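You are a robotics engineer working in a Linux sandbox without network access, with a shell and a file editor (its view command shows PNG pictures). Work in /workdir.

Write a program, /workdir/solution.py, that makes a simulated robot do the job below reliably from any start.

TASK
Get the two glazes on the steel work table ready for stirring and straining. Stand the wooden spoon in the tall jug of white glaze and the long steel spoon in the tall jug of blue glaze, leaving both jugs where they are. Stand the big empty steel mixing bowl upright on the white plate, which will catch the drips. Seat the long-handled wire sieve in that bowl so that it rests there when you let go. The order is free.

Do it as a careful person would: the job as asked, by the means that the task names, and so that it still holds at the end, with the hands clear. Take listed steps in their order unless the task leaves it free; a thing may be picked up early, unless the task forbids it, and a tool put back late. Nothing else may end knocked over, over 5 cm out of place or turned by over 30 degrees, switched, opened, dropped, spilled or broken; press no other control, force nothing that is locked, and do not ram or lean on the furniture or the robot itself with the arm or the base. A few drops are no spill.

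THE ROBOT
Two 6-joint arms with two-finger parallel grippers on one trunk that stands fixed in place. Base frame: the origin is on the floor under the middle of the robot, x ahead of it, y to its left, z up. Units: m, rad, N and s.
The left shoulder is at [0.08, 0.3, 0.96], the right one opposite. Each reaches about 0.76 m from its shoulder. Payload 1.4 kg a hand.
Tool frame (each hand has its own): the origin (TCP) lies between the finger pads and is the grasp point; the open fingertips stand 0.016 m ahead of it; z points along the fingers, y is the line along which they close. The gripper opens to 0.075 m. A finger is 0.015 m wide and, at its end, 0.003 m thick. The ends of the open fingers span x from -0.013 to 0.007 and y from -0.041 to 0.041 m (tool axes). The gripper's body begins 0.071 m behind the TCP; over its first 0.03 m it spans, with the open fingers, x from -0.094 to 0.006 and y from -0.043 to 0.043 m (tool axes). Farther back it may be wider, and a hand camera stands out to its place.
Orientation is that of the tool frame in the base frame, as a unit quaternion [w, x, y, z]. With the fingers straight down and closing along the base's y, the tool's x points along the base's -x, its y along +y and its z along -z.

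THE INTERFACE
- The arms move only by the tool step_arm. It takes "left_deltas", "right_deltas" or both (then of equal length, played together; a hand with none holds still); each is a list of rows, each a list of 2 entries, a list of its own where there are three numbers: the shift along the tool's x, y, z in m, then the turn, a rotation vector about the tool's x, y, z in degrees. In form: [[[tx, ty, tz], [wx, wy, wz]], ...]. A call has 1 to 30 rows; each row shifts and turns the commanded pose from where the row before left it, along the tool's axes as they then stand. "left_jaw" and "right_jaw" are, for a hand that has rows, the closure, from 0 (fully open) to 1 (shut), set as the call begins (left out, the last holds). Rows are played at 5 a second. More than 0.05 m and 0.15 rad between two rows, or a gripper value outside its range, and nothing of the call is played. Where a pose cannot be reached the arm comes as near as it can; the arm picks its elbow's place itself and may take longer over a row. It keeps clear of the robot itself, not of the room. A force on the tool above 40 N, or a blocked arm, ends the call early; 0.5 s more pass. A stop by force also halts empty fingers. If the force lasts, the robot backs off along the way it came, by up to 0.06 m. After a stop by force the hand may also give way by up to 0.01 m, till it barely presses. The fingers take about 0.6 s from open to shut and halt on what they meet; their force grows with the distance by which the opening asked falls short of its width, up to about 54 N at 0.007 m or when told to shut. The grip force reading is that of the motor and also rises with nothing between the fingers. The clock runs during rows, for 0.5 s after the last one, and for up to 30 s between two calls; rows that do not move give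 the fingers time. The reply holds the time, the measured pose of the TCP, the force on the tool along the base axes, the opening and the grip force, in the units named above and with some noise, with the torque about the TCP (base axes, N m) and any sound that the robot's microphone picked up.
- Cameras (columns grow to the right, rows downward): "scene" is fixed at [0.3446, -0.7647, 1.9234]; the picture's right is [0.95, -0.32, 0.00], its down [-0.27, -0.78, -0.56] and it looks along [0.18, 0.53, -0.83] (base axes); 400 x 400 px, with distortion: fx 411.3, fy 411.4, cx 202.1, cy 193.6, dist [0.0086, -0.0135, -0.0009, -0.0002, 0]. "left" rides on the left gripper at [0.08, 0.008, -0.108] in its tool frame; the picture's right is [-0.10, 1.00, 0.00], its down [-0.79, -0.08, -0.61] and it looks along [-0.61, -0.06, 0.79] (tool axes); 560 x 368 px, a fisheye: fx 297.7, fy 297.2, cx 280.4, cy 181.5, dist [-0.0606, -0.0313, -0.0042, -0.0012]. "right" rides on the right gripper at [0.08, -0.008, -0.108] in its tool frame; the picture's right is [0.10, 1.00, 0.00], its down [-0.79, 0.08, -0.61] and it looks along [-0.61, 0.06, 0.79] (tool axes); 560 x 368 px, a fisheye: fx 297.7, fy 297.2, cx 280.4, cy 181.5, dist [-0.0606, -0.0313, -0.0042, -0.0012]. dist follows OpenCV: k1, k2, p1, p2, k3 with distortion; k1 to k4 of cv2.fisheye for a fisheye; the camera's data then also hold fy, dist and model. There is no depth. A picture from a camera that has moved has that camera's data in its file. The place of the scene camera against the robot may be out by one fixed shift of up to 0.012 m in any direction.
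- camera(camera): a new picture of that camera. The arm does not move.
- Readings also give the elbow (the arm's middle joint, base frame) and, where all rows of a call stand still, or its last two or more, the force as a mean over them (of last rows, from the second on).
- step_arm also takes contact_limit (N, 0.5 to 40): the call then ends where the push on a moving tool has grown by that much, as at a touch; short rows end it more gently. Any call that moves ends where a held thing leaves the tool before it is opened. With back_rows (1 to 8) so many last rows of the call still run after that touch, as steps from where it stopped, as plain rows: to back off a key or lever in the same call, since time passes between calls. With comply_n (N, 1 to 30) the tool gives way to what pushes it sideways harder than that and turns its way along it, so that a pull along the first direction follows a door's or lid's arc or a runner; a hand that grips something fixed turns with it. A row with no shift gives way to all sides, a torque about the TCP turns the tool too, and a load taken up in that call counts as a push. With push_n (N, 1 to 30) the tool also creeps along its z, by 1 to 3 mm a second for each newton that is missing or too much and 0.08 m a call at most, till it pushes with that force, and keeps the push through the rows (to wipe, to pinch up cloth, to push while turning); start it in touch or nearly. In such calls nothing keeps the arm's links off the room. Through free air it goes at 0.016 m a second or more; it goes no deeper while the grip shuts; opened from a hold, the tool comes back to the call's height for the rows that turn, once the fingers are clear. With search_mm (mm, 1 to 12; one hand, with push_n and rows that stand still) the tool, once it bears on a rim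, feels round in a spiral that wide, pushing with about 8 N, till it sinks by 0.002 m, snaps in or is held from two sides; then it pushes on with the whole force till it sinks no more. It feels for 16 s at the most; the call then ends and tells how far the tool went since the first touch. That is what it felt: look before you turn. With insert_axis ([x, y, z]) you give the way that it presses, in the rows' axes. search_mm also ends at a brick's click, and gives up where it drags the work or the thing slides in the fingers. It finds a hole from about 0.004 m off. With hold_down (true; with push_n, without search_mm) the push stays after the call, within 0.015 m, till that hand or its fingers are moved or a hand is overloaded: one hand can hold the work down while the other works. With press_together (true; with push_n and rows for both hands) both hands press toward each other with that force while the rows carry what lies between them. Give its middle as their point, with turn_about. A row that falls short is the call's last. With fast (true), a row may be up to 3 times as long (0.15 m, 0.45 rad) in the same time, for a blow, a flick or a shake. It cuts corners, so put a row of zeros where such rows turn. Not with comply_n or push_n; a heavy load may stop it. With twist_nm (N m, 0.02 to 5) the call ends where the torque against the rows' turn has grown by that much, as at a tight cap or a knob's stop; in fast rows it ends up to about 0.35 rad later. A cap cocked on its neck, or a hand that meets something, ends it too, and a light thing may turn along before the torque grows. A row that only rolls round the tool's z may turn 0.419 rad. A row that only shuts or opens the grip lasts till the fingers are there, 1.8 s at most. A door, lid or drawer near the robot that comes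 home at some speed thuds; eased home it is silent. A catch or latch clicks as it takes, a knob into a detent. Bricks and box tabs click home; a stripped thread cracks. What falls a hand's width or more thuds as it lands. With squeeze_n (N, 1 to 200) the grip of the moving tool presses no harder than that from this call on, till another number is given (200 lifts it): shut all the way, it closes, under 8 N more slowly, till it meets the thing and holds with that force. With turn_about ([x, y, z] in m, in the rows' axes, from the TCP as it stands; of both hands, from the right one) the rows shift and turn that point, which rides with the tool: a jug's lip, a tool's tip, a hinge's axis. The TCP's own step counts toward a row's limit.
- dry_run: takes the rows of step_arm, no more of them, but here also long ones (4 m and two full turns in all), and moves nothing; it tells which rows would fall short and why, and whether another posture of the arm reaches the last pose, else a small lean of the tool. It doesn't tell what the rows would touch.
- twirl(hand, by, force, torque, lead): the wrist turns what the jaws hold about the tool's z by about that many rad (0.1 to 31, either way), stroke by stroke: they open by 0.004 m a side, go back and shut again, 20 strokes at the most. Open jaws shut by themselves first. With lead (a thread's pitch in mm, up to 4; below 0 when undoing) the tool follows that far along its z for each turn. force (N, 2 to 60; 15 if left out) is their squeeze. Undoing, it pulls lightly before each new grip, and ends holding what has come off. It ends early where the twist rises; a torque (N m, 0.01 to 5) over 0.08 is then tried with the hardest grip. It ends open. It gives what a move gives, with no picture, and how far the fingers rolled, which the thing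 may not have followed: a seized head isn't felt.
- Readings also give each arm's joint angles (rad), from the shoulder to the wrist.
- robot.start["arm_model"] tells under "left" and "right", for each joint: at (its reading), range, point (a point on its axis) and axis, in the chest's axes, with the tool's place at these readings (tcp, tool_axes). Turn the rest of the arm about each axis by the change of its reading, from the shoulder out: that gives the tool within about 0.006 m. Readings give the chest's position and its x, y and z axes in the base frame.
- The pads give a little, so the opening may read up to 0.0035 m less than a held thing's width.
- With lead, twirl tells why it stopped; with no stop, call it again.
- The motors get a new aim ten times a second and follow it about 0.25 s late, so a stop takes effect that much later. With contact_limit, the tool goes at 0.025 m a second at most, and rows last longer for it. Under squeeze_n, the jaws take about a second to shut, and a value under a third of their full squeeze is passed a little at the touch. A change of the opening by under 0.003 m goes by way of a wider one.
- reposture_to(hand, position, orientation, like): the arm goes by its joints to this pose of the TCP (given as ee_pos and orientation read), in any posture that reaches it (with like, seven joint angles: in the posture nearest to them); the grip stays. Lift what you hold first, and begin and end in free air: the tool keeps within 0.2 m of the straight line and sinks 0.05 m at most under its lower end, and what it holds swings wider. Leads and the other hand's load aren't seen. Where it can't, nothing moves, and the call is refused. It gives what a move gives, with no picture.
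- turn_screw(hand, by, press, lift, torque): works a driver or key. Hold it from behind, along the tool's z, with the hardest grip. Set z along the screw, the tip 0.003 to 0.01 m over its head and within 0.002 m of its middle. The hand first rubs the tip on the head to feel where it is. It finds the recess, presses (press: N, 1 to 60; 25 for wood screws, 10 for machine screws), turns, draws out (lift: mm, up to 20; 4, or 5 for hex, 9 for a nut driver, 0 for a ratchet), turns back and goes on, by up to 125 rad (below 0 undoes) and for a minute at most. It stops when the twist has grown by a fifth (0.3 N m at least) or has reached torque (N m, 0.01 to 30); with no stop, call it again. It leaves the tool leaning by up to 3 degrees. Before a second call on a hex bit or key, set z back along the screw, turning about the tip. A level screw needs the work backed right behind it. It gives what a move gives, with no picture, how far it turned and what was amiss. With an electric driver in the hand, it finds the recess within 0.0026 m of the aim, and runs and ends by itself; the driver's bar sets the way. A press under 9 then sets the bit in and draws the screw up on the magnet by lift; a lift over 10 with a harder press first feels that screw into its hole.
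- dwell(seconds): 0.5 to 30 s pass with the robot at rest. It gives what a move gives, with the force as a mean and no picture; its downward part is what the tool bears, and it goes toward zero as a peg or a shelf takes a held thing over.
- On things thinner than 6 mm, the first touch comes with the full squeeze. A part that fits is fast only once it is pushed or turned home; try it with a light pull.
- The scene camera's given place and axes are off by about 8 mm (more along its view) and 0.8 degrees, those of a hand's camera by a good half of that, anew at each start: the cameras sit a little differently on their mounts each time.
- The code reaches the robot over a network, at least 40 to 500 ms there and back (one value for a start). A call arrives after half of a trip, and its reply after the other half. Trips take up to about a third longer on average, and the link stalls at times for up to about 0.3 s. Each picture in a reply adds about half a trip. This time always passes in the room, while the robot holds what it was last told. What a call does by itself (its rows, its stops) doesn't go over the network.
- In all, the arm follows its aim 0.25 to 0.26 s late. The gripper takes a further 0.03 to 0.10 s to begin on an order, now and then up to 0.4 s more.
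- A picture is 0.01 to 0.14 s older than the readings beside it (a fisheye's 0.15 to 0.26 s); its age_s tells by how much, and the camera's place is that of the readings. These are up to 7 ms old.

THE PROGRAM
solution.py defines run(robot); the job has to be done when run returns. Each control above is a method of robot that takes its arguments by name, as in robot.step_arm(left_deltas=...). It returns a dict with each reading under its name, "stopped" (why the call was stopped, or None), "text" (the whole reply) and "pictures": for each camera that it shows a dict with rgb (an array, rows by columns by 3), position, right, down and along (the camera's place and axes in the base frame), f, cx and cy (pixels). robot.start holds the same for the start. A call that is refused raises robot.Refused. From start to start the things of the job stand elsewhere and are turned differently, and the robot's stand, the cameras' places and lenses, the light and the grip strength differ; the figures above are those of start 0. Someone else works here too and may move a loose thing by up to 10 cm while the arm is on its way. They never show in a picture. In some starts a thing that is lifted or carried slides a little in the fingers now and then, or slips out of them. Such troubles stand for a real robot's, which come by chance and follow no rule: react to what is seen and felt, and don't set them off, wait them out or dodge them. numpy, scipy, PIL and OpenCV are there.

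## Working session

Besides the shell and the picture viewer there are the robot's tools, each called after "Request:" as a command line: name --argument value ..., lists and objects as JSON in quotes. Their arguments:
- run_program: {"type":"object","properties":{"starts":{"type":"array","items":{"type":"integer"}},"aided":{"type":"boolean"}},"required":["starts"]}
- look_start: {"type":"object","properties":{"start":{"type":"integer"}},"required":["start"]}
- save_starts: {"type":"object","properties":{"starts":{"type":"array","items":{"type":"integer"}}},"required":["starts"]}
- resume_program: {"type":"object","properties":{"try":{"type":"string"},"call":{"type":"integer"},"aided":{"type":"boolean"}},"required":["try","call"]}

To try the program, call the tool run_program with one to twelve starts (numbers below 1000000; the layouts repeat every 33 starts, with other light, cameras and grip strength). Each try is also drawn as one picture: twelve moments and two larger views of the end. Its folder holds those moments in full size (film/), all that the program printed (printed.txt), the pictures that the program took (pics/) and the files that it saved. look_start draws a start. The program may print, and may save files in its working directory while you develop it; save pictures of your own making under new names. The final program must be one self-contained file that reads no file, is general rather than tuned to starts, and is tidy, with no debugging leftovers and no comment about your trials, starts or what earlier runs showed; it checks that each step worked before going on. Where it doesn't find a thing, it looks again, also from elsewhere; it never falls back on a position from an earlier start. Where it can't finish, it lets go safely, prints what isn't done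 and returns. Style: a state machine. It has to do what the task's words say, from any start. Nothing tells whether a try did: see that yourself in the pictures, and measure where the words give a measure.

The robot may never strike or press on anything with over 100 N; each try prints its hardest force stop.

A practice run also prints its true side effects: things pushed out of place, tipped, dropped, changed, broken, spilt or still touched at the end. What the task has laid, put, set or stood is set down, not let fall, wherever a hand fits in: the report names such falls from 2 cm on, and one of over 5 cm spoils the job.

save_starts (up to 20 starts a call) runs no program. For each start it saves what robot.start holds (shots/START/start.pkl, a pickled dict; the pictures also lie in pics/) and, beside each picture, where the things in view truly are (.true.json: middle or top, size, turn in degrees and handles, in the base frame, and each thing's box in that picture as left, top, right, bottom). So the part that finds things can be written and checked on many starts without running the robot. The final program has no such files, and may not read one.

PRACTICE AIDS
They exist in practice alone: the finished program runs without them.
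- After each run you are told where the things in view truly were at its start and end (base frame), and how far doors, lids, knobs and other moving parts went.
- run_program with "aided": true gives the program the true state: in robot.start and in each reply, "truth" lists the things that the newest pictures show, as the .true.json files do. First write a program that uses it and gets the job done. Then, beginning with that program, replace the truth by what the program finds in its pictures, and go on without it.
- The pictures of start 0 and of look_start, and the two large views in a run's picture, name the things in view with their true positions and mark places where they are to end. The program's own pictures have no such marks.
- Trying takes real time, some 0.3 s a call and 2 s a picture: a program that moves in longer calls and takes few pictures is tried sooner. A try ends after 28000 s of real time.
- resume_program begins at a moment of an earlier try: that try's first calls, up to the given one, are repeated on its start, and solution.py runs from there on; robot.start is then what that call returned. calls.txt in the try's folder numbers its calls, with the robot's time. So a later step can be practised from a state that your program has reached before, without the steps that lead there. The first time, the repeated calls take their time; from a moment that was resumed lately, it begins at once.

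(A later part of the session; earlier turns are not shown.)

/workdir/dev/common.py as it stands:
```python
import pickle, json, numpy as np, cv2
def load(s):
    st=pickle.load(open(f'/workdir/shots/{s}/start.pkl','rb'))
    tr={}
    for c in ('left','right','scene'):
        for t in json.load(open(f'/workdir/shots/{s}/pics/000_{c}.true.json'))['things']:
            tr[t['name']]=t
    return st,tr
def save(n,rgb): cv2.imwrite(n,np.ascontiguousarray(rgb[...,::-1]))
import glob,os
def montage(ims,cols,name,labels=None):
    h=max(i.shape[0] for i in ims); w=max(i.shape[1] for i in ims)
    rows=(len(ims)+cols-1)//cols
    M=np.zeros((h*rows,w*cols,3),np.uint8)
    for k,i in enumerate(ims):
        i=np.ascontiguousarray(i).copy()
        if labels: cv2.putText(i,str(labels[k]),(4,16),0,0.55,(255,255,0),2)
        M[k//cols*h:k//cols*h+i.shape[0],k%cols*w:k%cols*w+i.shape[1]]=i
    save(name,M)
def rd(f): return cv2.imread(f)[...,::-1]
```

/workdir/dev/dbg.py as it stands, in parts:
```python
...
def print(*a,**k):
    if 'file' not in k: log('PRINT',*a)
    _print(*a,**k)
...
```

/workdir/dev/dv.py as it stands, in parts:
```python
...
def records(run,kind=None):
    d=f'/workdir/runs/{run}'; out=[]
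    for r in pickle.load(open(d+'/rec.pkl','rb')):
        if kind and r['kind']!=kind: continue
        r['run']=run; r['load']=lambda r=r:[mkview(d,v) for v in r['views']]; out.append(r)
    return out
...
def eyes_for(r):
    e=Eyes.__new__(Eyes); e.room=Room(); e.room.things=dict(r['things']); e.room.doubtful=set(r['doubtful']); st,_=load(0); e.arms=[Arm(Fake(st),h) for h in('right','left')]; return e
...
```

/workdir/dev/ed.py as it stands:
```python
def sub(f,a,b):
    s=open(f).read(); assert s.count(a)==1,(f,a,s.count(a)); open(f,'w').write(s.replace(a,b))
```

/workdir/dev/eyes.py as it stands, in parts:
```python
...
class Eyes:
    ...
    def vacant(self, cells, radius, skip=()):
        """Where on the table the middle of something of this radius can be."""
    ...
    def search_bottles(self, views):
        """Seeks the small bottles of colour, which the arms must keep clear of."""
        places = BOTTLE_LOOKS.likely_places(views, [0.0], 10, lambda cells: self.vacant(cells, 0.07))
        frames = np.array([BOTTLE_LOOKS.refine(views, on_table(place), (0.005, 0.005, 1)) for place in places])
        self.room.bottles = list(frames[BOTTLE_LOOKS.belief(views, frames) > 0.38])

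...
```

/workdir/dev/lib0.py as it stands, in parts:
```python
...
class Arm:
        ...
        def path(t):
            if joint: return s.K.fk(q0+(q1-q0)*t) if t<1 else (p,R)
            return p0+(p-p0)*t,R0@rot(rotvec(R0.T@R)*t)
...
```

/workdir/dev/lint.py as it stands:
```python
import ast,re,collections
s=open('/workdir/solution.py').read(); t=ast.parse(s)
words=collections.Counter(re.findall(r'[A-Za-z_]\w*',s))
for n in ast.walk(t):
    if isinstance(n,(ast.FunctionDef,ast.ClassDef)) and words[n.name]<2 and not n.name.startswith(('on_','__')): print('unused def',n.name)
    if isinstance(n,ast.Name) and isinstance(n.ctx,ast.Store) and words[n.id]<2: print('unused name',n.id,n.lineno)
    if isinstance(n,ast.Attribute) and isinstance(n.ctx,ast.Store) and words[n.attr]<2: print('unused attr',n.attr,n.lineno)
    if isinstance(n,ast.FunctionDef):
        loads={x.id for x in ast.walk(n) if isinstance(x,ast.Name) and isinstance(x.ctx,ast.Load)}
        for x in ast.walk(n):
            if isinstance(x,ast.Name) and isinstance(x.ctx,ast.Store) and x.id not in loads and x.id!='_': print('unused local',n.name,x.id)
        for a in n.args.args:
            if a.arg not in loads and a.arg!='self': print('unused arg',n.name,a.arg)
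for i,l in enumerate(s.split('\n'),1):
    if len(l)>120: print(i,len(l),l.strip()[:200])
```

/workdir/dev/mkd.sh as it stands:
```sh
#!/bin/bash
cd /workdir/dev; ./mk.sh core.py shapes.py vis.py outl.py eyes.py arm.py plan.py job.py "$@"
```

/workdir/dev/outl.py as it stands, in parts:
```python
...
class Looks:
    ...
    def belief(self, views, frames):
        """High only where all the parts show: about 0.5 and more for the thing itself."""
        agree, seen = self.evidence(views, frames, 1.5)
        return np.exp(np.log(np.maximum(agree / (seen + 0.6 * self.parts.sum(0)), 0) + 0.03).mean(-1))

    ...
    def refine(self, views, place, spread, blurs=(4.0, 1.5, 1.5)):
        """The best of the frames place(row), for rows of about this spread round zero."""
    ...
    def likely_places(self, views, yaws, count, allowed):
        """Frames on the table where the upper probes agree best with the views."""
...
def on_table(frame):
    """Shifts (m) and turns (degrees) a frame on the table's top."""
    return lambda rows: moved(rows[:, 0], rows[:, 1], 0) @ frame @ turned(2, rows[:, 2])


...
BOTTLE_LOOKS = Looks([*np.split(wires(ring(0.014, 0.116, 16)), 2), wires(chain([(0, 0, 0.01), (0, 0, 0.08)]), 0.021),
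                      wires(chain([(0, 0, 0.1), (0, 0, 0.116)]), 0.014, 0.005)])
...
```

```bash
cd /workdir/dev; export OMP_NUM_THREADS=1; cat > w10.py <<'E'
from dv import *
import sys
runs=sorted(os.path.basename(os.path.dirname(r)) for r in glob.glob('/workdir/runs/03*/rec.pkl'))
for run in runs[int(sys.argv[1])::2]:
    for r in records(run,'bottles'):
        try: views=r['load']()
        except Exception as x: continue
        e=eyes_for(r)
        places = BOTTLE_LOOKS.likely_places(views, [0.0], 10, lambda cells: e.vacant(cells, 0.07))
        frames = np.array([BOTTLE_LOOKS.refine(views, on_table(place), (0.005, 0.005, 1)) for place in places]); b=BOTTLE_LOOKS.belief(views, frames)
        print(run,[(tuple(frames[i,:2,3].round(2).tolist()),round(float(b[i]),2)) for i in np.argsort(-b)[:5]],flush=True)
E
(timeout 500 python3 w10.py 0 > /tmp/c0.txt 2>&1 &); timeout 500 python3 w10.py 1 > /tmp/c1.txt 2>&1; sleep 5; echo; cat /tmp/c0.txt /tmp/c1.txt
```

```text
030_start300 [((0.47, -0.76), 0.68), ((0.47, -0.65), 0.62), ((0.49, -0.71), 0.5), ((0.26, -0.6), 0.17), ((0.68, 0.43), 0.14)]
030_start302 [((0.52, -0.65), 0.57), ((0.52, -0.75), 0.56), ((0.53, -0.7), 0.54), ((0.29, 0.31), 0.25), ((0.39, 0.51), 0.21)]
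030_start304 [((0.48, -0.75), 0.62), ((0.48, -0.65), 0.61), ((0.49, -0.7), 0.55), ((0.81, 0.38), 0.15), ((0.29, -0.33), 0.11)]
030_start306 [((0.47, -0.77), 0.55), ((0.49, -0.71), 0.45), ((0.47, -0.66), 0.42), ((0.45, -0.62), 0.11), ((0.34, 0.44), 0.1)]
030_start308 [((0.48, -0.75), 0.49), ((0.48, -0.64), 0.47), ((0.49, -0.69), 0.39), ((0.29, -0.31), 0.14), ((0.78, 0.32), 0.1)]
030_start310 [((0.47, -0.59), 0.57), ((0.49, -0.65), 0.52), ((0.48, -0.7), 0.45), ((0.68, -0.08), 0.09), ((0.72, -0.1), 0.08)]
032_start312 [((0.48, -0.75), 0.72), ((0.48, -0.65), 0.7), ((0.49, -0.7), 0.65), ((0.71, 0.21), 0.13), ((0.69, -0.13), 0.12)]
032_start319 [((0.48, -0.68), 0.43), ((0.49, -0.63), 0.36), ((0.48, -0.58), 0.33), ((0.65, -0.16), 0.15), ((0.69, 0.48), 0.13)]
032_start324 [((0.42, -0.8), 0.65), ((0.42, -0.69), 0.56), ((0.43, -0.75), 0.53), ((0.61, -0.36), 0.16), ((0.77, 0.33), 0.13)]
034_start200 [((0.49, -0.65), 0.54), ((0.48, -0.7), 0.54), ((0.48, -0.59), 0.54), ((0.81, 0.43), 0.15), ((0.79, 0.12), 0.13)]
034_start223 [((0.48, -0.7), 0.62), ((0.48, -0.6), 0.6), ((0.49, -0.65), 0.58), ((0.42, -0.57), 0.14), ((0.69, 0.28), 0.13)]
035_start200 [((0.49, -0.64), 0.59), ((0.48, -0.69), 0.58), ((0.48, -0.59), 0.57), ((0.81, 0.43), 0.16), ((0.76, 0.58), 0.1)]
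035_start228 [((0.48, -0.64), 0.53), ((0.48, -0.74), 0.52), ((0.49, -0.69), 0.47), ((0.6, -0.13), 0.12), ((0.67, 0.28), 0.12)]
036_start204 [((0.48, -0.65), 0.58), ((0.49, -0.7), 0.53), ((0.48, -0.75), 0.53), ((0.29, 0.6), 0.11), ((0.66, 0.1), 0.11)]
036_start223 [((0.48, -0.7), 0.63), ((0.48, -0.6), 0.57), ((0.49, -0.65), 0.56), ((0.75, -0.26), 0.12), ((0.36, 0.54), 0.11)]
037_start204 [((0.49, -0.65), 0.52), ((0.49, -0.76), 0.49), ((0.5, -0.7), 0.46), ((0.8, 0.15), 0.11), ((0.7, 0.01), 0.1)]
037_start223 [((0.48, -0.7), 0.65), ((0.48, -0.6), 0.62), ((0.49, -0.65), 0.56), ((0.36, 0.54), 0.13), ((0.71, 0.07), 0.09)]
030_start301 [((0.48, -0.65), 0.61), ((0.48, -0.75), 0.6), ((0.49, -0.7), 0.53), ((0.81, 0.38), 0.11), ((0.67, 0.13), 0.09)]
030_start303 [((0.48, -0.65), 0.73), ((0.48, -0.75), 0.69), ((0.49, -0.7), 0.62), ((0.75, 0.11), 0.11), ((0.73, -0.18), 0.1)]
030_start305 [((0.48, -0.66), 0.7), ((0.48, -0.76), 0.62), ((0.49, -0.71), 0.61), ((0.69, 0.43), 0.14), ((0.63, -0.16), 0.12)]
030_start307 [((0.49, -0.69), 0.52), ((0.48, -0.64), 0.51), ((0.48, -0.74), 0.48), ((0.56, -0.87), 0.13), ((0.62, -0.16), 0.11)]
030_start309 [((0.48, -0.76), 0.58), ((0.48, -0.65), 0.53), ((0.49, -0.71), 0.5), ((0.29, -0.33), 0.16), ((0.8, 0.38), 0.14)]
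030_start311 [((0.53, -0.7), 0.56), ((0.53, -0.59), 0.56), ((0.54, -0.65), 0.52), ((0.27, -0.67), 0.24), ((0.79, 0.11), 0.15)]
032_start313 [((0.47, -0.76), 0.55), ((0.47, -0.65), 0.53), ((0.48, -0.7), 0.49), ((0.81, 0.38), 0.14), ((0.69, 0.43), 0.13)]
032_start321 [((0.52, -0.59), 0.6), ((0.53, -0.65), 0.56), ((0.52, -0.7), 0.53), ((0.47, -0.66), 0.25), ((0.63, -0.11), 0.2)]
032_start326 [((0.42, -0.81), 0.48), ((0.42, -0.7), 0.4), ((0.44, -0.76), 0.38), ((0.38, -0.42), 0.31), ((0.77, 0.35), 0.12)]
034_start204 [((0.49, -0.65), 0.52), ((0.5, -0.7), 0.46), ((0.49, -0.76), 0.44), ((0.28, 0.49), 0.16), ((0.3, 0.61), 0.15)]
034_start228 [((0.48, -0.64), 0.52), ((0.48, -0.74), 0.51), ((0.49, -0.69), 0.49), ((0.6, -0.13), 0.13), ((0.71, -0.16), 0.11)]
035_start223 [((0.48, -0.71), 0.6), ((0.49, -0.65), 0.53), ((0.48, -0.6), 0.52), ((0.42, -0.57), 0.14), ((0.36, 0.54), 0.12)]
036_start200 [((0.49, -0.64), 0.59), ((0.48, -0.59), 0.57), ((0.48, -0.69), 0.57), ((0.81, 0.43), 0.16), ((0.71, 0.08), 0.14)]
036_start211 [((0.47, -0.7), 0.6), ((0.47, -0.59), 0.6), ((0.49, -0.64), 0.59), ((0.43, -0.61), 0.2), ((0.62, -0.12), 0.14)]
037_start200 [((0.49, -0.64), 0.58), ((0.48, -0.59), 0.57), ((0.48, -0.69), 0.56), ((0.81, 0.42), 0.16), ((0.26, -0.66), 0.14)]
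037_start211 [((0.48, -0.7), 0.61), ((0.48, -0.59), 0.59), ((0.49, -0.65), 0.58), ((0.44, -0.61), 0.19), ((0.63, -0.13), 0.15)]
039_start1011 [((0.48, -0.64), 0.68), ((0.48, -0.75), 0.66), ((0.49, -0.69), 0.62), ((0.68, 0.48), 0.16), ((0.81, 0.37), 0.15)]
```

```bash
cd /workdir/dev; python3 - <<'E'
from ed import sub
sub('eyes.py','BOTTLE_LOOKS.belief(views, frames) > 0.38','BOTTLE_LOOKS.belief(views, frames) > 0.32')
E
./mkd.sh; python3 lint.py; mkdir -p bak24; cp *.py ../solution.py bak24/; grep -c "development wrapper" ../solution.py; wc -l ../solution.py
```

```text
0
1611 ../solution.py
```

Request:
run_program --starts '[1012,1013,1014,1015,1016,1017,1018,1019,1020,1021,1022,1023]'

```text
start 1012: the program ran to its end; ended at 525 s after 285 calls; force stops 0; side effects: none; picture: runs/044_start1012/film.png
truly, at the start (base frame, m): wooden spoon middle [0.46, -0.38, 0.908], turned 90.0 degrees; white glaze jug middle [0.482, -0.151, 1.002], turned -75.0 degrees; serving spoon middle [0.52, -0.4, 0.911], turned 90.0 degrees; blue glaze jug middle [0.492, -0.018, 1.0], turned 16.0 degrees; steel mixing bowl middle [0.65, -0.4, 0.962], turned 90.0 degrees; sieve middle [0.477, 0.522, 0.946], turned 86.0 degrees; teal gel colour middle [0.478, -0.597, 0.956], turned 85.0 degrees; white plate middle [0.515, 0.21, 0.913], turned 90.0 degrees; egg yellow gel colour middle [0.49, -0.649, 0.956], turned 100.0 degrees; white gel colour middle [0.478, -0.701, 0.956], turned 115.0 degrees; lid middle [0.478, -0.597, 1.008], turned 85.0 degrees; lid middle [0.49, -0.649, 1.008], turned 100.0 degrees; lid middle [0.478, -0.701, 1.008], turned 115.0 degrees; red rubber spatula middle [0.534, -0.817, 1.02], turned 101.0 degrees; utensil crock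 middle [0.54, -0.84, 0.98], turned 90.0 degrees; white rubber spatula middle [0.547, -0.863, 1.02], turned 99.0 degrees
truly, at the end (base frame, m): wooden spoon middle [0.444, -0.188, 1.051], turned 19.0 degrees; white glaze jug middle [0.482, -0.151, 1.002], turned -75.0 degrees; serving spoon middle [0.526, 0.015, 1.031], turned -141.0 degrees; blue glaze jug middle [0.492, -0.018, 1.0], turned 16.0 degrees; steel mixing bowl middle [0.507, 0.227, 0.967], turned 113.0 degrees; sieve middle [0.503, 0.312, 0.992], turned 92.0 degrees; lid middle [0.478, -0.597, 1.008], turned 85.0 degrees; lid middle [0.49, -0.649, 1.008], turned 100.0 degrees; lid middle [0.478, -0.701, 1.008], turned 115.0 degrees; teal gel colour middle [0.478, -0.597, 0.956], turned 85.0 degrees

start 1013: the program ran to its end; ended at 748 s after 337 calls; force stops 0; side effects: none; picture: runs/044_start1013/film.png
truly, at the start (base frame, m): wooden spoon middle [0.46, -0.43, 0.908], turned 90.0 degrees; white glaze jug middle [0.482, -0.201, 1.002], turned -75.0 degrees; griddle stand middle [-1.065, -0.272, 0.325], turned 90.0 degrees; serving spoon middle [0.52, -0.45, 0.911], turned 90.0 degrees; blue glaze jug middle [0.492, -0.068, 1.0], turned 16.0 degrees; steel mixing bowl middle [0.65, -0.45, 0.962], turned 90.0 degrees; plate top [0.515, 0.16, 0.905], turned 90.0 degrees; sieve middle [0.527, 0.495, 0.946], turned 89.0 degrees; white plate middle [0.515, 0.16, 0.913], turned 90.0 degrees; teal gel colour middle [0.478, -0.647, 0.956], turned 85.0 degrees; large sponge crumb middle [0.492, 0.012, 0.904], turned 110.0 degrees; lid middle [0.478, -0.647, 1.008], turned 85.0 degrees; egg yellow gel colour middle [0.49, -0.699, 0.956], turned 100.0 degrees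; lid middle [0.49, -0.699, 1.008], turned 100.0 degrees; white gel colour middle [0.478, -0.751, 0.956], turned 115.0 degrees; lid middle [0.478, -0.751, 1.008], turned 115.0 degrees
truly, at the end (base frame, m): wooden spoon middle [0.444, -0.212, 1.049], turned -6.0 degrees; white glaze jug middle [0.482, -0.201, 1.002], turned -75.0 degrees; griddle stand middle [-1.065, -0.272, 0.325], turned 90.0 degrees; serving spoon middle [0.474, -0.074, 1.033], turned 23.0 degrees; blue glaze jug middle [0.492, -0.068, 1.0], turned 16.0 degrees; steel mixing bowl middle [0.513, 0.17, 0.967], turned 136.0 degrees; plate top [0.515, 0.16, 0.905], turned 90.0 degrees; sieve middle [0.523, 0.25, 0.991], turned 88.0 degrees; lid middle [0.478, -0.647, 1.008], turned 85.0 degrees; lid middle [0.49, -0.699, 1.008], turned 100.0 degrees; teal gel colour middle [0.478, -0.647, 0.956], turned 85.0 degrees; lid middle [0.478, -0.751, 1.008], turned 115.0 degrees
CARRY: the steel spoon has slipped out
AIM: the sieve is not where it was

start 1014: the program ran to its end; ended at 573 s after 289 calls; force stops 0; side effects: none; picture: runs/044_start1014/film.png
truly, at the start (base frame, m): wooden spoon middle [0.51, -0.38, 0.908], turned 90.0 degrees; white glaze jug middle [0.532, -0.151, 1.002], turned -75.0 degrees; serving spoon middle [0.57, -0.4, 0.911], turned 90.0 degrees; blue glaze jug middle [0.542, -0.018, 1.0], turned 16.0 degrees; steel mixing bowl middle [0.7, -0.4, 0.962], turned 90.0 degrees; plate top [0.565, 0.21, 0.905], turned 90.0 degrees; sieve middle [0.577, 0.468, 0.946], turned 179.0 degrees; teal gel colour middle [0.528, -0.597, 0.956], turned 85.0 degrees; white plate middle [0.565, 0.21, 0.913], turned 90.0 degrees; egg yellow gel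 colour middle [0.54, -0.649, 0.956], turned 100.0 degrees; lid middle [0.528, -0.597, 1.008], turned 85.0 degrees; white gel colour middle [0.528, -0.701, 0.956], turned 115.0 degrees; lid middle [0.54, -0.649, 1.008], turned 100.0 degrees; lid middle [0.528, -0.701, 1.008], turned 115.0 degrees; large sponge crumb middle [0.542, 0.062, 0.904], turned 110.0 degrees; red rubber spatula middle [0.584, -0.817, 1.02], turned 101.0 degrees
truly, at the end (base frame, m): wooden spoon middle [0.494, -0.163, 1.048], turned -3.0 degrees; white glaze jug middle [0.532, -0.151, 1.002], turned -75.0 degrees; serving spoon middle [0.526, -0.019, 1.031], turned 18.0 degrees; blue glaze jug middle [0.542, -0.018, 1.0], turned 16.0 degrees; steel mixing bowl middle [0.569, 0.217, 0.967], turned 131.0 degrees; sieve middle [0.553, 0.293, 0.99], turned 106.0 degrees; lid middle [0.528, -0.597, 1.008], turned 85.0 degrees; lid middle [0.54, -0.649, 1.008], turned 100.0 degrees; lid middle [0.528, -0.701, 1.008], turned 115.0 degrees; teal gel colour middle [0.528, -0.597, 0.956], turned 85.0 degrees

start 1015: the program ran to its end; ended at 622 s after 312 calls; force stops 0; side effects: none; picture: runs/044_start1015/film.png
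truly, at the start (base frame, m): wooden spoon middle [0.46, -0.38, 0.908], turned 90.0 degrees; white glaze jug middle [0.482, -0.151, 1.002], turned -75.0 degrees; serving spoon middle [0.52, -0.4, 0.911], turned 90.0 degrees; blue glaze jug middle [0.492, -0.018, 1.0], turned 16.0 degrees; steel mixing bowl middle [0.65, -0.4, 0.962], turned 90.0 degrees; plate top [0.515, 0.21, 0.905], turned 90.0 degrees; sieve middle [0.526, 0.535, 0.946], turned 176.0 degrees; teal gel colour middle [0.478, -0.597, 0.956], turned 85.0 degrees; white plate middle [0.515, 0.21, 0.913], turned 90.0 degrees; egg yellow gel colour middle [0.49, -0.649, 0.956], turned 100.0 degrees; lid middle [0.478, -0.597, 1.008], turned 85.0 degrees; white gel colour middle [0.478, -0.701, 0.956], turned 115.0 degrees; lid middle [0.49, -0.649, 1.008], turned 100.0 degrees; lid middle [0.478, -0.701, 1.008], turned 115.0 degrees; utensil crock middle [0.54, -0.84, 0.98], turned 90.0 degrees
truly, at the end (base frame, m): wooden spoon middle [0.465, -0.166, 1.036], turned 2.0 degrees; white glaze jug middle [0.482, -0.151, 1.002], turned -75.0 degrees; serving spoon middle [0.473, -0.028, 1.034], turned 33.0 degrees; blue glaze jug middle [0.492, -0.018, 1.0], turned 16.0 degrees; steel mixing bowl middle [0.515, 0.213, 0.967], turned 157.0 degrees; plate top [0.515, 0.21, 0.905], turned 90.0 degrees; sieve middle [0.506, 0.293, 0.992], turned 108.0 degrees; lid middle [0.478, -0.597, 1.008], turned 85.0 degrees; lid middle [0.49, -0.649, 1.008], turned 100.0 degrees; lid middle [0.478, -0.701, 1.008], turned 115.0 degrees; teal gel colour middle [0.478, -0.597, 0.956], turned 85.0 degrees; egg yellow gel colour middle [0.49, -0.649, 0.956], turned 100.0 degrees

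start 1016: the program ran to its end; ended at 687 s after 319 calls; force stops 0; side effects: none; picture: runs/044_start1016/film.png
truly, at the start (base frame, m): wooden spoon middle [0.46, -0.43, 0.908], turned 90.0 degrees; white glaze jug middle [0.482, -0.201, 1.002], turned -75.0 degrees; serving spoon middle [0.52, -0.45, 0.911], turned 90.0 degrees; blue glaze jug middle [0.492, -0.068, 1.0], turned 16.0 degrees; steel mixing bowl middle [0.65, -0.45, 0.962], turned 90.0 degrees; plate top [0.515, 0.16, 0.905], turned 90.0 degrees; sieve middle [0.495, 0.484, 0.946], turned 95.0 degrees; white plate middle [0.515, 0.16, 0.913], turned 90.0 degrees; teal gel colour middle [0.478, -0.647, 0.956], turned 85.0 degrees; large sponge crumb middle [0.492, 0.012, 0.904], turned 110.0 degrees; lid middle [0.478, -0.647, 1.008], turned 85.0 degrees; egg yellow gel colour middle [0.49, -0.699, 0.956], turned 100.0 degrees; lid middle [0.49, -0.699, 1.008], turned 100.0 degrees; white gel colour middle [0.478, -0.751, 0.956], turned 115.0 degrees; lid middle [0.478, -0.751, 1.008], turned 115.0 degrees
truly, at the end (base frame, m): wooden spoon middle [0.439, -0.212, 1.051], turned -7.0 degrees; white glaze jug middle [0.482, -0.201, 1.002], turned -75.0 degrees; serving spoon middle [0.542, -0.064, 1.031], turned -168.0 degrees; blue glaze jug middle [0.492, -0.068, 1.0], turned 16.0 degrees; steel mixing bowl middle [0.522, 0.17, 0.967], turned 124.0 degrees; plate top [0.515, 0.16, 0.905], turned 90.0 degrees; sieve middle [0.533, 0.248, 0.991], turned 90.0 degrees; lid middle [0.478, -0.647, 1.008], turned 85.0 degrees; lid middle [0.49, -0.699, 1.008], turned 100.0 degrees; teal gel colour middle [0.478, -0.647, 0.956], turned 85.0 degrees
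GRASP: the fingers have not shut on the steel spoon

start 1017: the program ran to its end; ended at 724 s after 350 calls; force stops 0; side effects: none; picture: runs/044_start1017/film.png
truly, at the start (base frame, m): wooden spoon middle [0.41, -0.48, 0.908], turned 90.0 degrees; white glaze jug middle [0.432, -0.251, 1.002], turned -75.0 degrees; griddle stand middle [-1.115, -0.322, 0.325], turned 90.0 degrees; serving spoon middle [0.667, -0.401, 0.911], turned -3.0 degrees; blue glaze jug middle [0.442, -0.118, 1.0], turned 16.0 degrees; steel mixing bowl middle [0.66, -0.531, 0.962], turned -3.0 degrees; plate top [0.465, 0.11, 0.905], turned 90.0 degrees; sieve middle [0.48, 0.44, 0.946], turned -180.0 degrees; teal gel colour middle [0.428, -0.697, 0.956], turned 85.0 degrees; white plate middle [0.465, 0.11, 0.913], turned 90.0 degrees; lid middle [0.428, -0.697, 1.008], turned 85.0 degrees; egg yellow gel colour middle [0.44, -0.749, 0.956], turned 100.0 degrees; white gel colour middle [0.428, -0.801, 0.956], turned 115.0 degrees; lid middle [0.44, -0.749, 1.008], turned 100.0 degrees; lid middle [0.428, -0.801, 1.008], turned 115.0 degrees; red rubber spatula middle [0.484, -0.917, 1.02], turned 101.0 degrees
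truly, at the end (base frame, m): wooden spoon middle [0.402, -0.288, 1.047], turned 19.0 degrees; white glaze jug middle [0.432, -0.251, 1.002], turned -75.0 degrees; griddle stand middle [-1.115, -0.322, 0.325], turned 90.0 degrees; serving spoon middle [0.738, -0.438, 0.911], turned -6.0 degrees; blue glaze jug middle [0.442, -0.118, 1.0], turned 16.0 degrees; steel mixing bowl middle [0.47, 0.101, 0.967], turned 29.0 degrees; plate top [0.465, 0.11, 0.905], turned 90.0 degrees; sieve middle [0.459, 0.177, 0.99], turned 92.0 degrees; lid middle [0.428, -0.697, 1.008], turned 85.0 degrees; lid middle [0.44, -0.749, 1.008], turned 100.0 degrees; teal gel colour middle [0.428, -0.697, 0.956], turned 85.0 degrees
truly, parts that move: glucose pump slides from 0 (shut) to 22 (open) mm: -0 at the start, -0 to -0 on the way, -0 at the end; blender disc turns from 0 (shut) to 360 (open) degrees: 0 at the start, 0 to 0 on the way, 0 at the end
AIM: the steel spoon is not where it was
APPROACH: no way to take hold of the steel spoon
APPROACH: no way to take hold of the steel spoon
APPROACH: no way to take hold of the steel spoon
APPROACH: no way to take hold of the steel spoon
APPROACH: no way to take hold of the steel spoon
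APPROACH: no way to take hold of the steel spoon
APPROACH: no way to take hold of the steel spoon
Not done: the steel spoon is not seen in the blue jug.

start 1018: the program ran to its end; ended at 674 s after 375 calls; force stops 0; side effects: none; picture: runs/044_start1018/film.png
truly, at the start (base frame, m): wooden spoon middle [0.46, -0.43, 0.908], turned 90.0 degrees; white glaze jug middle [0.482, -0.201, 1.002], turned -75.0 degrees; serving spoon middle [0.52, -0.45, 0.911], turned 90.0 degrees; blue glaze jug middle [0.492, -0.068, 1.0], turned 16.0 degrees; steel mixing bowl middle [0.65, -0.45, 0.962], turned 90.0 degrees; plate top [0.515, 0.16, 0.905], turned 90.0 degrees; sieve middle [0.42, 0.475, 0.946], turned -168.0 degrees; white plate middle [0.515, 0.16, 0.913], turned 90.0 degrees; teal gel colour middle [0.478, -0.647, 0.956], turned 85.0 degrees; large sponge crumb middle [0.492, 0.012, 0.904], turned 110.0 degrees; lid middle [0.478, -0.647, 1.008], turned 85.0 degrees; egg yellow gel colour middle [0.49, -0.699, 0.956], turned 100.0 degrees; lid middle [0.49, -0.699, 1.008], turned 100.0 degrees; white gel colour middle [0.478, -0.751, 0.956], turned 115.0 degrees
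truly, at the end (base frame, m): wooden spoon middle [0.446, -0.232, 1.048], turned 19.0 degrees; white glaze jug middle [0.482, -0.201, 1.002], turned -75.0 degrees; serving spoon middle [0.478, -0.069, 1.034], turned 35.0 degrees; blue glaze jug middle [0.492, -0.068, 1.0], turned 16.0 degrees; steel mixing bowl middle [0.515, 0.166, 0.967], turned 128.0 degrees; plate top [0.515, 0.16, 0.905], turned 90.0 degrees; sieve middle [0.494, 0.24, 0.99], turned 102.0 degrees; lid middle [0.478, -0.647, 1.008], turned 85.0 degrees; lid middle [0.49, -0.699, 1.008], turned 100.0 degrees; teal gel colour middle [0.478, -0.647, 0.956], turned 85.0 degrees; lid middle [0.478, -0.751, 1.008], turned 115.0 degrees
AIM: the wooden spoon is not where it was
CARRY: stopped in row 11 (right hand): the held thing left the tool; the commanded pose is now the measured one
CARRY: stopped in row 13 (right hand): the held thing left the tool; the commanded pose is now the measured one

start 1019: the program ran to its end; ended at 466 s after 251 calls; force stops 0; side effects: none; picture: runs/044_start1019/film.png
truly, at the start (base frame, m): wooden spoon middle [0.41, -0.48, 0.908], turned 90.0 degrees; white glaze jug middle [0.432, -0.251, 1.002], turned -75.0 degrees; serving spoon middle [0.47, -0.5, 0.911], turned 90.0 degrees; blue glaze jug middle [0.442, -0.118, 1.0], turned 16.0 degrees; steel mixing bowl middle [0.6, -0.5, 0.962], turned 90.0 degrees; plate top [0.465, 0.11, 0.905], turned 90.0 degrees; sieve middle [0.461, 0.434, 0.946], turned 90.0 degrees; teal gel colour middle [0.428, -0.697, 0.956], turned 85.0 degrees; lid middle [0.428, -0.697, 1.008], turned 85.0 degrees; egg yellow gel colour middle [0.44, -0.749, 0.956], turned 100.0 degrees; white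 gel colour middle [0.428, -0.801, 0.956], turned 115.0 degrees; lid middle [0.44, -0.749, 1.008], turned 100.0 degrees; lid middle [0.428, -0.801, 1.008], turned 115.0 degrees; gold cake board middle [0.515, 0.74, 0.901], turned 90.0 degrees; white plate middle [0.465, 0.11, 0.913], turned 90.0 degrees; utensil crock middle [0.49, -0.94, 0.98], turned 90.0 degrees
truly, at the end (base frame, m): wooden spoon middle [0.4, -0.285, 1.047], turned 10.0 degrees; white glaze jug middle [0.432, -0.251, 1.002], turned -75.0 degrees; serving spoon middle [0.489, -0.104, 1.031], turned -174.0 degrees; blue glaze jug middle [0.442, -0.118, 1.0], turned 16.0 degrees; steel mixing bowl middle [0.469, 0.122, 0.967], turned 151.0 degrees; sieve middle [0.47, 0.206, 0.991], turned 92.0 degrees; lid middle [0.428, -0.697, 1.008], turned 85.0 degrees; lid middle [0.44, -0.749, 1.008], turned 100.0 degrees; teal gel colour middle [0.428, -0.697, 0.956], turned 85.0 degrees
truly, parts that move: glucose pump slides from 0 (shut) to 22 (open) mm: -0 at the start, -0 to -0 on the way, -0 at the end

start 1020: the program ran to its end; ended at 584 s after 328 calls; force stops 0; side effects: none; picture: runs/044_start1020/film.png
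truly, at the start (base frame, m): wooden spoon middle [0.46, -0.43, 0.908], turned 90.0 degrees; white glaze jug middle [0.482, -0.201, 1.002], turned -75.0 degrees; griddle stand middle [-1.065, -0.272, 0.325], turned 90.0 degrees; serving spoon middle [0.52, -0.45, 0.911], turned 90.0 degrees; blue glaze jug middle [0.492, -0.068, 1.0], turned 16.0 degrees; steel mixing bowl middle [0.65, -0.45, 0.962], turned 90.0 degrees; plate top [0.515, 0.16, 0.905], turned 90.0 degrees; sieve middle [0.411, 0.503, 0.946], turned -155.0 degrees; white plate middle [0.515, 0.16, 0.913], turned 90.0 degrees; teal gel colour middle [0.478, -0.647, 0.956], turned 85.0 degrees; large sponge crumb middle [0.492, 0.012, 0.904], turned 110.0 degrees; lid middle [0.478, -0.647, 1.008], turned 85.0 degrees; egg yellow gel colour middle [0.49, -0.699, 0.956], turned 100.0 degrees; lid middle [0.49, -0.699, 1.008], turned 100.0 degrees; white gel colour middle [0.478, -0.751, 0.956], turned 115.0 degrees; lid middle [0.478, -0.751, 1.008], turned 115.0 degrees
truly, at the end (base frame, m): wooden spoon middle [0.44, -0.225, 1.051], turned -12.0 degrees; white glaze jug middle [0.482, -0.201, 1.002], turned -75.0 degrees; griddle stand middle [-1.065, -0.272, 0.325], turned 90.0 degrees; serving spoon middle [0.499, -0.034, 1.029], turned -67.0 degrees; blue glaze jug middle [0.492, -0.068, 1.0], turned 16.0 degrees; steel mixing bowl middle [0.515, 0.171, 0.967], turned 125.0 degrees; sieve middle [0.478, 0.241, 0.99], turned 116.0 degrees; lid middle [0.478, -0.647, 1.008], turned 85.0 degrees; lid middle [0.49, -0.699, 1.008], turned 100.0 degrees; teal gel colour middle [0.478, -0.647, 0.956], turned 85.0 degrees; lid middle [0.478, -0.751, 1.008], turned 115.0 degrees
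CARRY: stopped in row 10 (right hand): the held thing left the tool; the commanded pose is now the measured one

start 1021: the program ran to its end; ended at 591 s after 281 calls; force stops 0; side effects: none; picture: runs/044_start1021/film.png
truly, at the start (base frame, m): wooden spoon middle [0.46, -0.43, 0.908], turned 90.0 degrees; white glaze jug middle [0.482, -0.201, 1.002], turned -75.0 degrees; serving spoon middle [0.52, -0.45, 0.911], turned 90.0 degrees; blue glaze jug middle [0.492, -0.068, 1.0], turned 16.0 degrees; steel mixing bowl middle [0.65, -0.45, 0.962], turned 90.0 degrees; plate top [0.515, 0.16, 0.905], turned 90.0 degrees; sieve middle [0.477, 0.489, 0.946], turned 94.0 degrees; white plate middle [0.515, 0.16, 0.913], turned 90.0 degrees; teal gel colour middle [0.478, -0.647, 0.956], turned 85.0 degrees; large sponge crumb middle [0.492, 0.012, 0.904], turned 110.0 degrees; lid middle [0.478, -0.647, 1.008], turned 85.0 degrees; egg yellow gel colour middle [0.49, -0.699, 0.956], turned 100.0 degrees; lid middle [0.49, -0.699, 1.008], turned 100.0 degrees; white gel colour middle [0.478, -0.751, 0.956], turned 115.0 degrees
truly, at the end (base frame, m): wooden spoon middle [0.442, -0.214, 1.049], turned -11.0 degrees; white glaze jug middle [0.482, -0.201, 1.002], turned -75.0 degrees; serving spoon middle [0.465, -0.067, 1.036], turned 6.0 degrees; blue glaze jug middle [0.492, -0.068, 1.0], turned 16.0 degrees; steel mixing bowl middle [0.508, 0.174, 0.967], turned 133.0 degrees; sieve middle [0.514, 0.257, 0.991], turned 90.0 degrees; lid middle [0.478, -0.647, 1.008], turned 85.0 degrees; lid middle [0.49, -0.699, 1.008], turned 100.0 degrees; teal gel colour middle [0.478, -0.647, 0.956], turned 85.0 degrees; lid middle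 [0.478, -0.751, 1.008], turned 115.0 degrees
GRASP: the fingers have not shut on the steel spoon

start 1022: the program ran to its end; ended at 535 s after 281 calls; force stops 0; side effects: none; picture: runs/044_start1022/film.png
truly, at the start (base frame, m): wooden spoon middle [0.41, -0.28, 0.908], turned 90.0 degrees; white glaze jug middle [0.432, -0.051, 1.002], turned -75.0 degrees; griddle stand middle [-1.115, -0.122, 0.325], turned 90.0 degrees; serving spoon middle [0.649, -0.202, 0.911], turned 2.0 degrees; blue glaze jug middle [0.442, 0.082, 1.0], turned 16.0 degrees; steel mixing bowl middle [0.654, -0.332, 0.962], turned 2.0 degrees; plate top [0.465, 0.31, 0.905], turned 90.0 degrees; sieve middle [0.48, 0.64, 0.946], turned -180.0 degrees; teal gel colour middle [0.428, -0.497, 0.956], turned 85.0 degrees; egg yellow gel colour middle [0.44, -0.549, 0.956], turned 100.0 degrees; lid middle [0.428, -0.497, 1.008], turned 85.0 degrees; white gel colour middle [0.428, -0.601, 0.956], turned 115.0 degrees; lid middle [0.44, -0.549, 1.008], turned 100.0 degrees; lid middle [0.428, -0.601, 1.008], turned 115.0 degrees; white plate middle [0.465, 0.31, 0.913], turned 90.0 degrees; red rubber spatula middle [0.484, -0.717, 1.02], turned 101.0 degrees
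truly, at the end (base frame, m): wooden spoon middle [0.394, -0.075, 1.048], turned 20.0 degrees; white glaze jug middle [0.432, -0.051, 1.002], turned -75.0 degrees; griddle stand middle [-1.115, -0.122, 0.325], turned 90.0 degrees; serving spoon middle [0.487, 0.112, 1.034], turned -153.0 degrees; blue glaze jug middle [0.442, 0.082, 1.0], turned 16.0 degrees; steel mixing bowl middle [0.47, 0.318, 0.967], turned 73.0 degrees; plate top [0.465, 0.31, 0.905], turned 90.0 degrees; sieve middle [0.478, 0.399, 0.991], turned 93.0 degrees; lid middle [0.428, -0.497, 1.008], turned 85.0 degrees; lid middle [0.44, -0.549, 1.008], turned 100.0 degrees; lid middle [0.428, -0.601, 1.008], turned 115.0 degrees; teal gel colour middle [0.428, -0.497, 0.956], turned 85.0 degrees; red rubber spatula middle [0.484, -0.717, 1.02], turned 101.0 degrees; egg yellow gel colour middle [0.44, -0.549, 0.956], turned 100.0 degrees; white gel colour middle [0.428, -0.601, 0.956], turned 115.0 degrees; white rubber spatula middle [0.497, -0.763, 1.02], turned 99.0 degrees

start 1023: the program ran to its end; ended at 659 s after 297 calls; force stops 0; side effects: none; picture: runs/044_start1023/film.png
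truly, at the start (base frame, m): wooden spoon middle [0.46, -0.43, 0.908], turned 90.0 degrees; white glaze jug middle [0.482, -0.201, 1.002], turned -75.0 degrees; serving spoon middle [0.52, -0.45, 0.911], turned 90.0 degrees; blue glaze jug middle [0.492, -0.068, 1.0], turned 16.0 degrees; steel mixing bowl middle [0.65, -0.45, 0.962], turned 90.0 degrees; plate top [0.515, 0.16, 0.905], turned 90.0 degrees; sieve middle [0.479, 0.481, 0.946], turned 95.0 degrees; white plate middle [0.515, 0.16, 0.913], turned 90.0 degrees; teal gel colour middle [0.478, -0.647, 0.956], turned 85.0 degrees; large sponge crumb middle [0.492, 0.012, 0.904], turned 110.0 degrees; lid middle [0.478, -0.647, 1.008], turned 85.0 degrees; egg yellow gel colour middle [0.49, -0.699, 0.956], turned 100.0 degrees; lid middle [0.49, -0.699, 1.008], turned 100.0 degrees; white gel colour middle [0.478, -0.751, 0.956], turned 115.0 degrees
truly, at the end (base frame, m): wooden spoon middle [0.446, -0.209, 1.047], turned 6.0 degrees; white glaze jug middle [0.482, -0.201, 1.002], turned -75.0 degrees; serving spoon middle [0.533, -0.03, 1.034], turned -141.0 degrees; blue glaze jug middle [0.492, -0.068, 1.0], turned 16.0 degrees; steel mixing bowl middle [0.497, 0.172, 0.967], turned 141.0 degrees; plate top [0.515, 0.16, 0.905], turned 90.0 degrees; sieve middle [0.509, 0.256, 0.992], turned 87.0 degrees; lid middle [0.478, -0.647, 1.008], turned 85.0 degrees; teal gel colour middle [0.478, -0.647, 0.956], turned 85.0 degrees; lid middle [0.478, -0.751, 1.008], turned 115.0 degrees
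```

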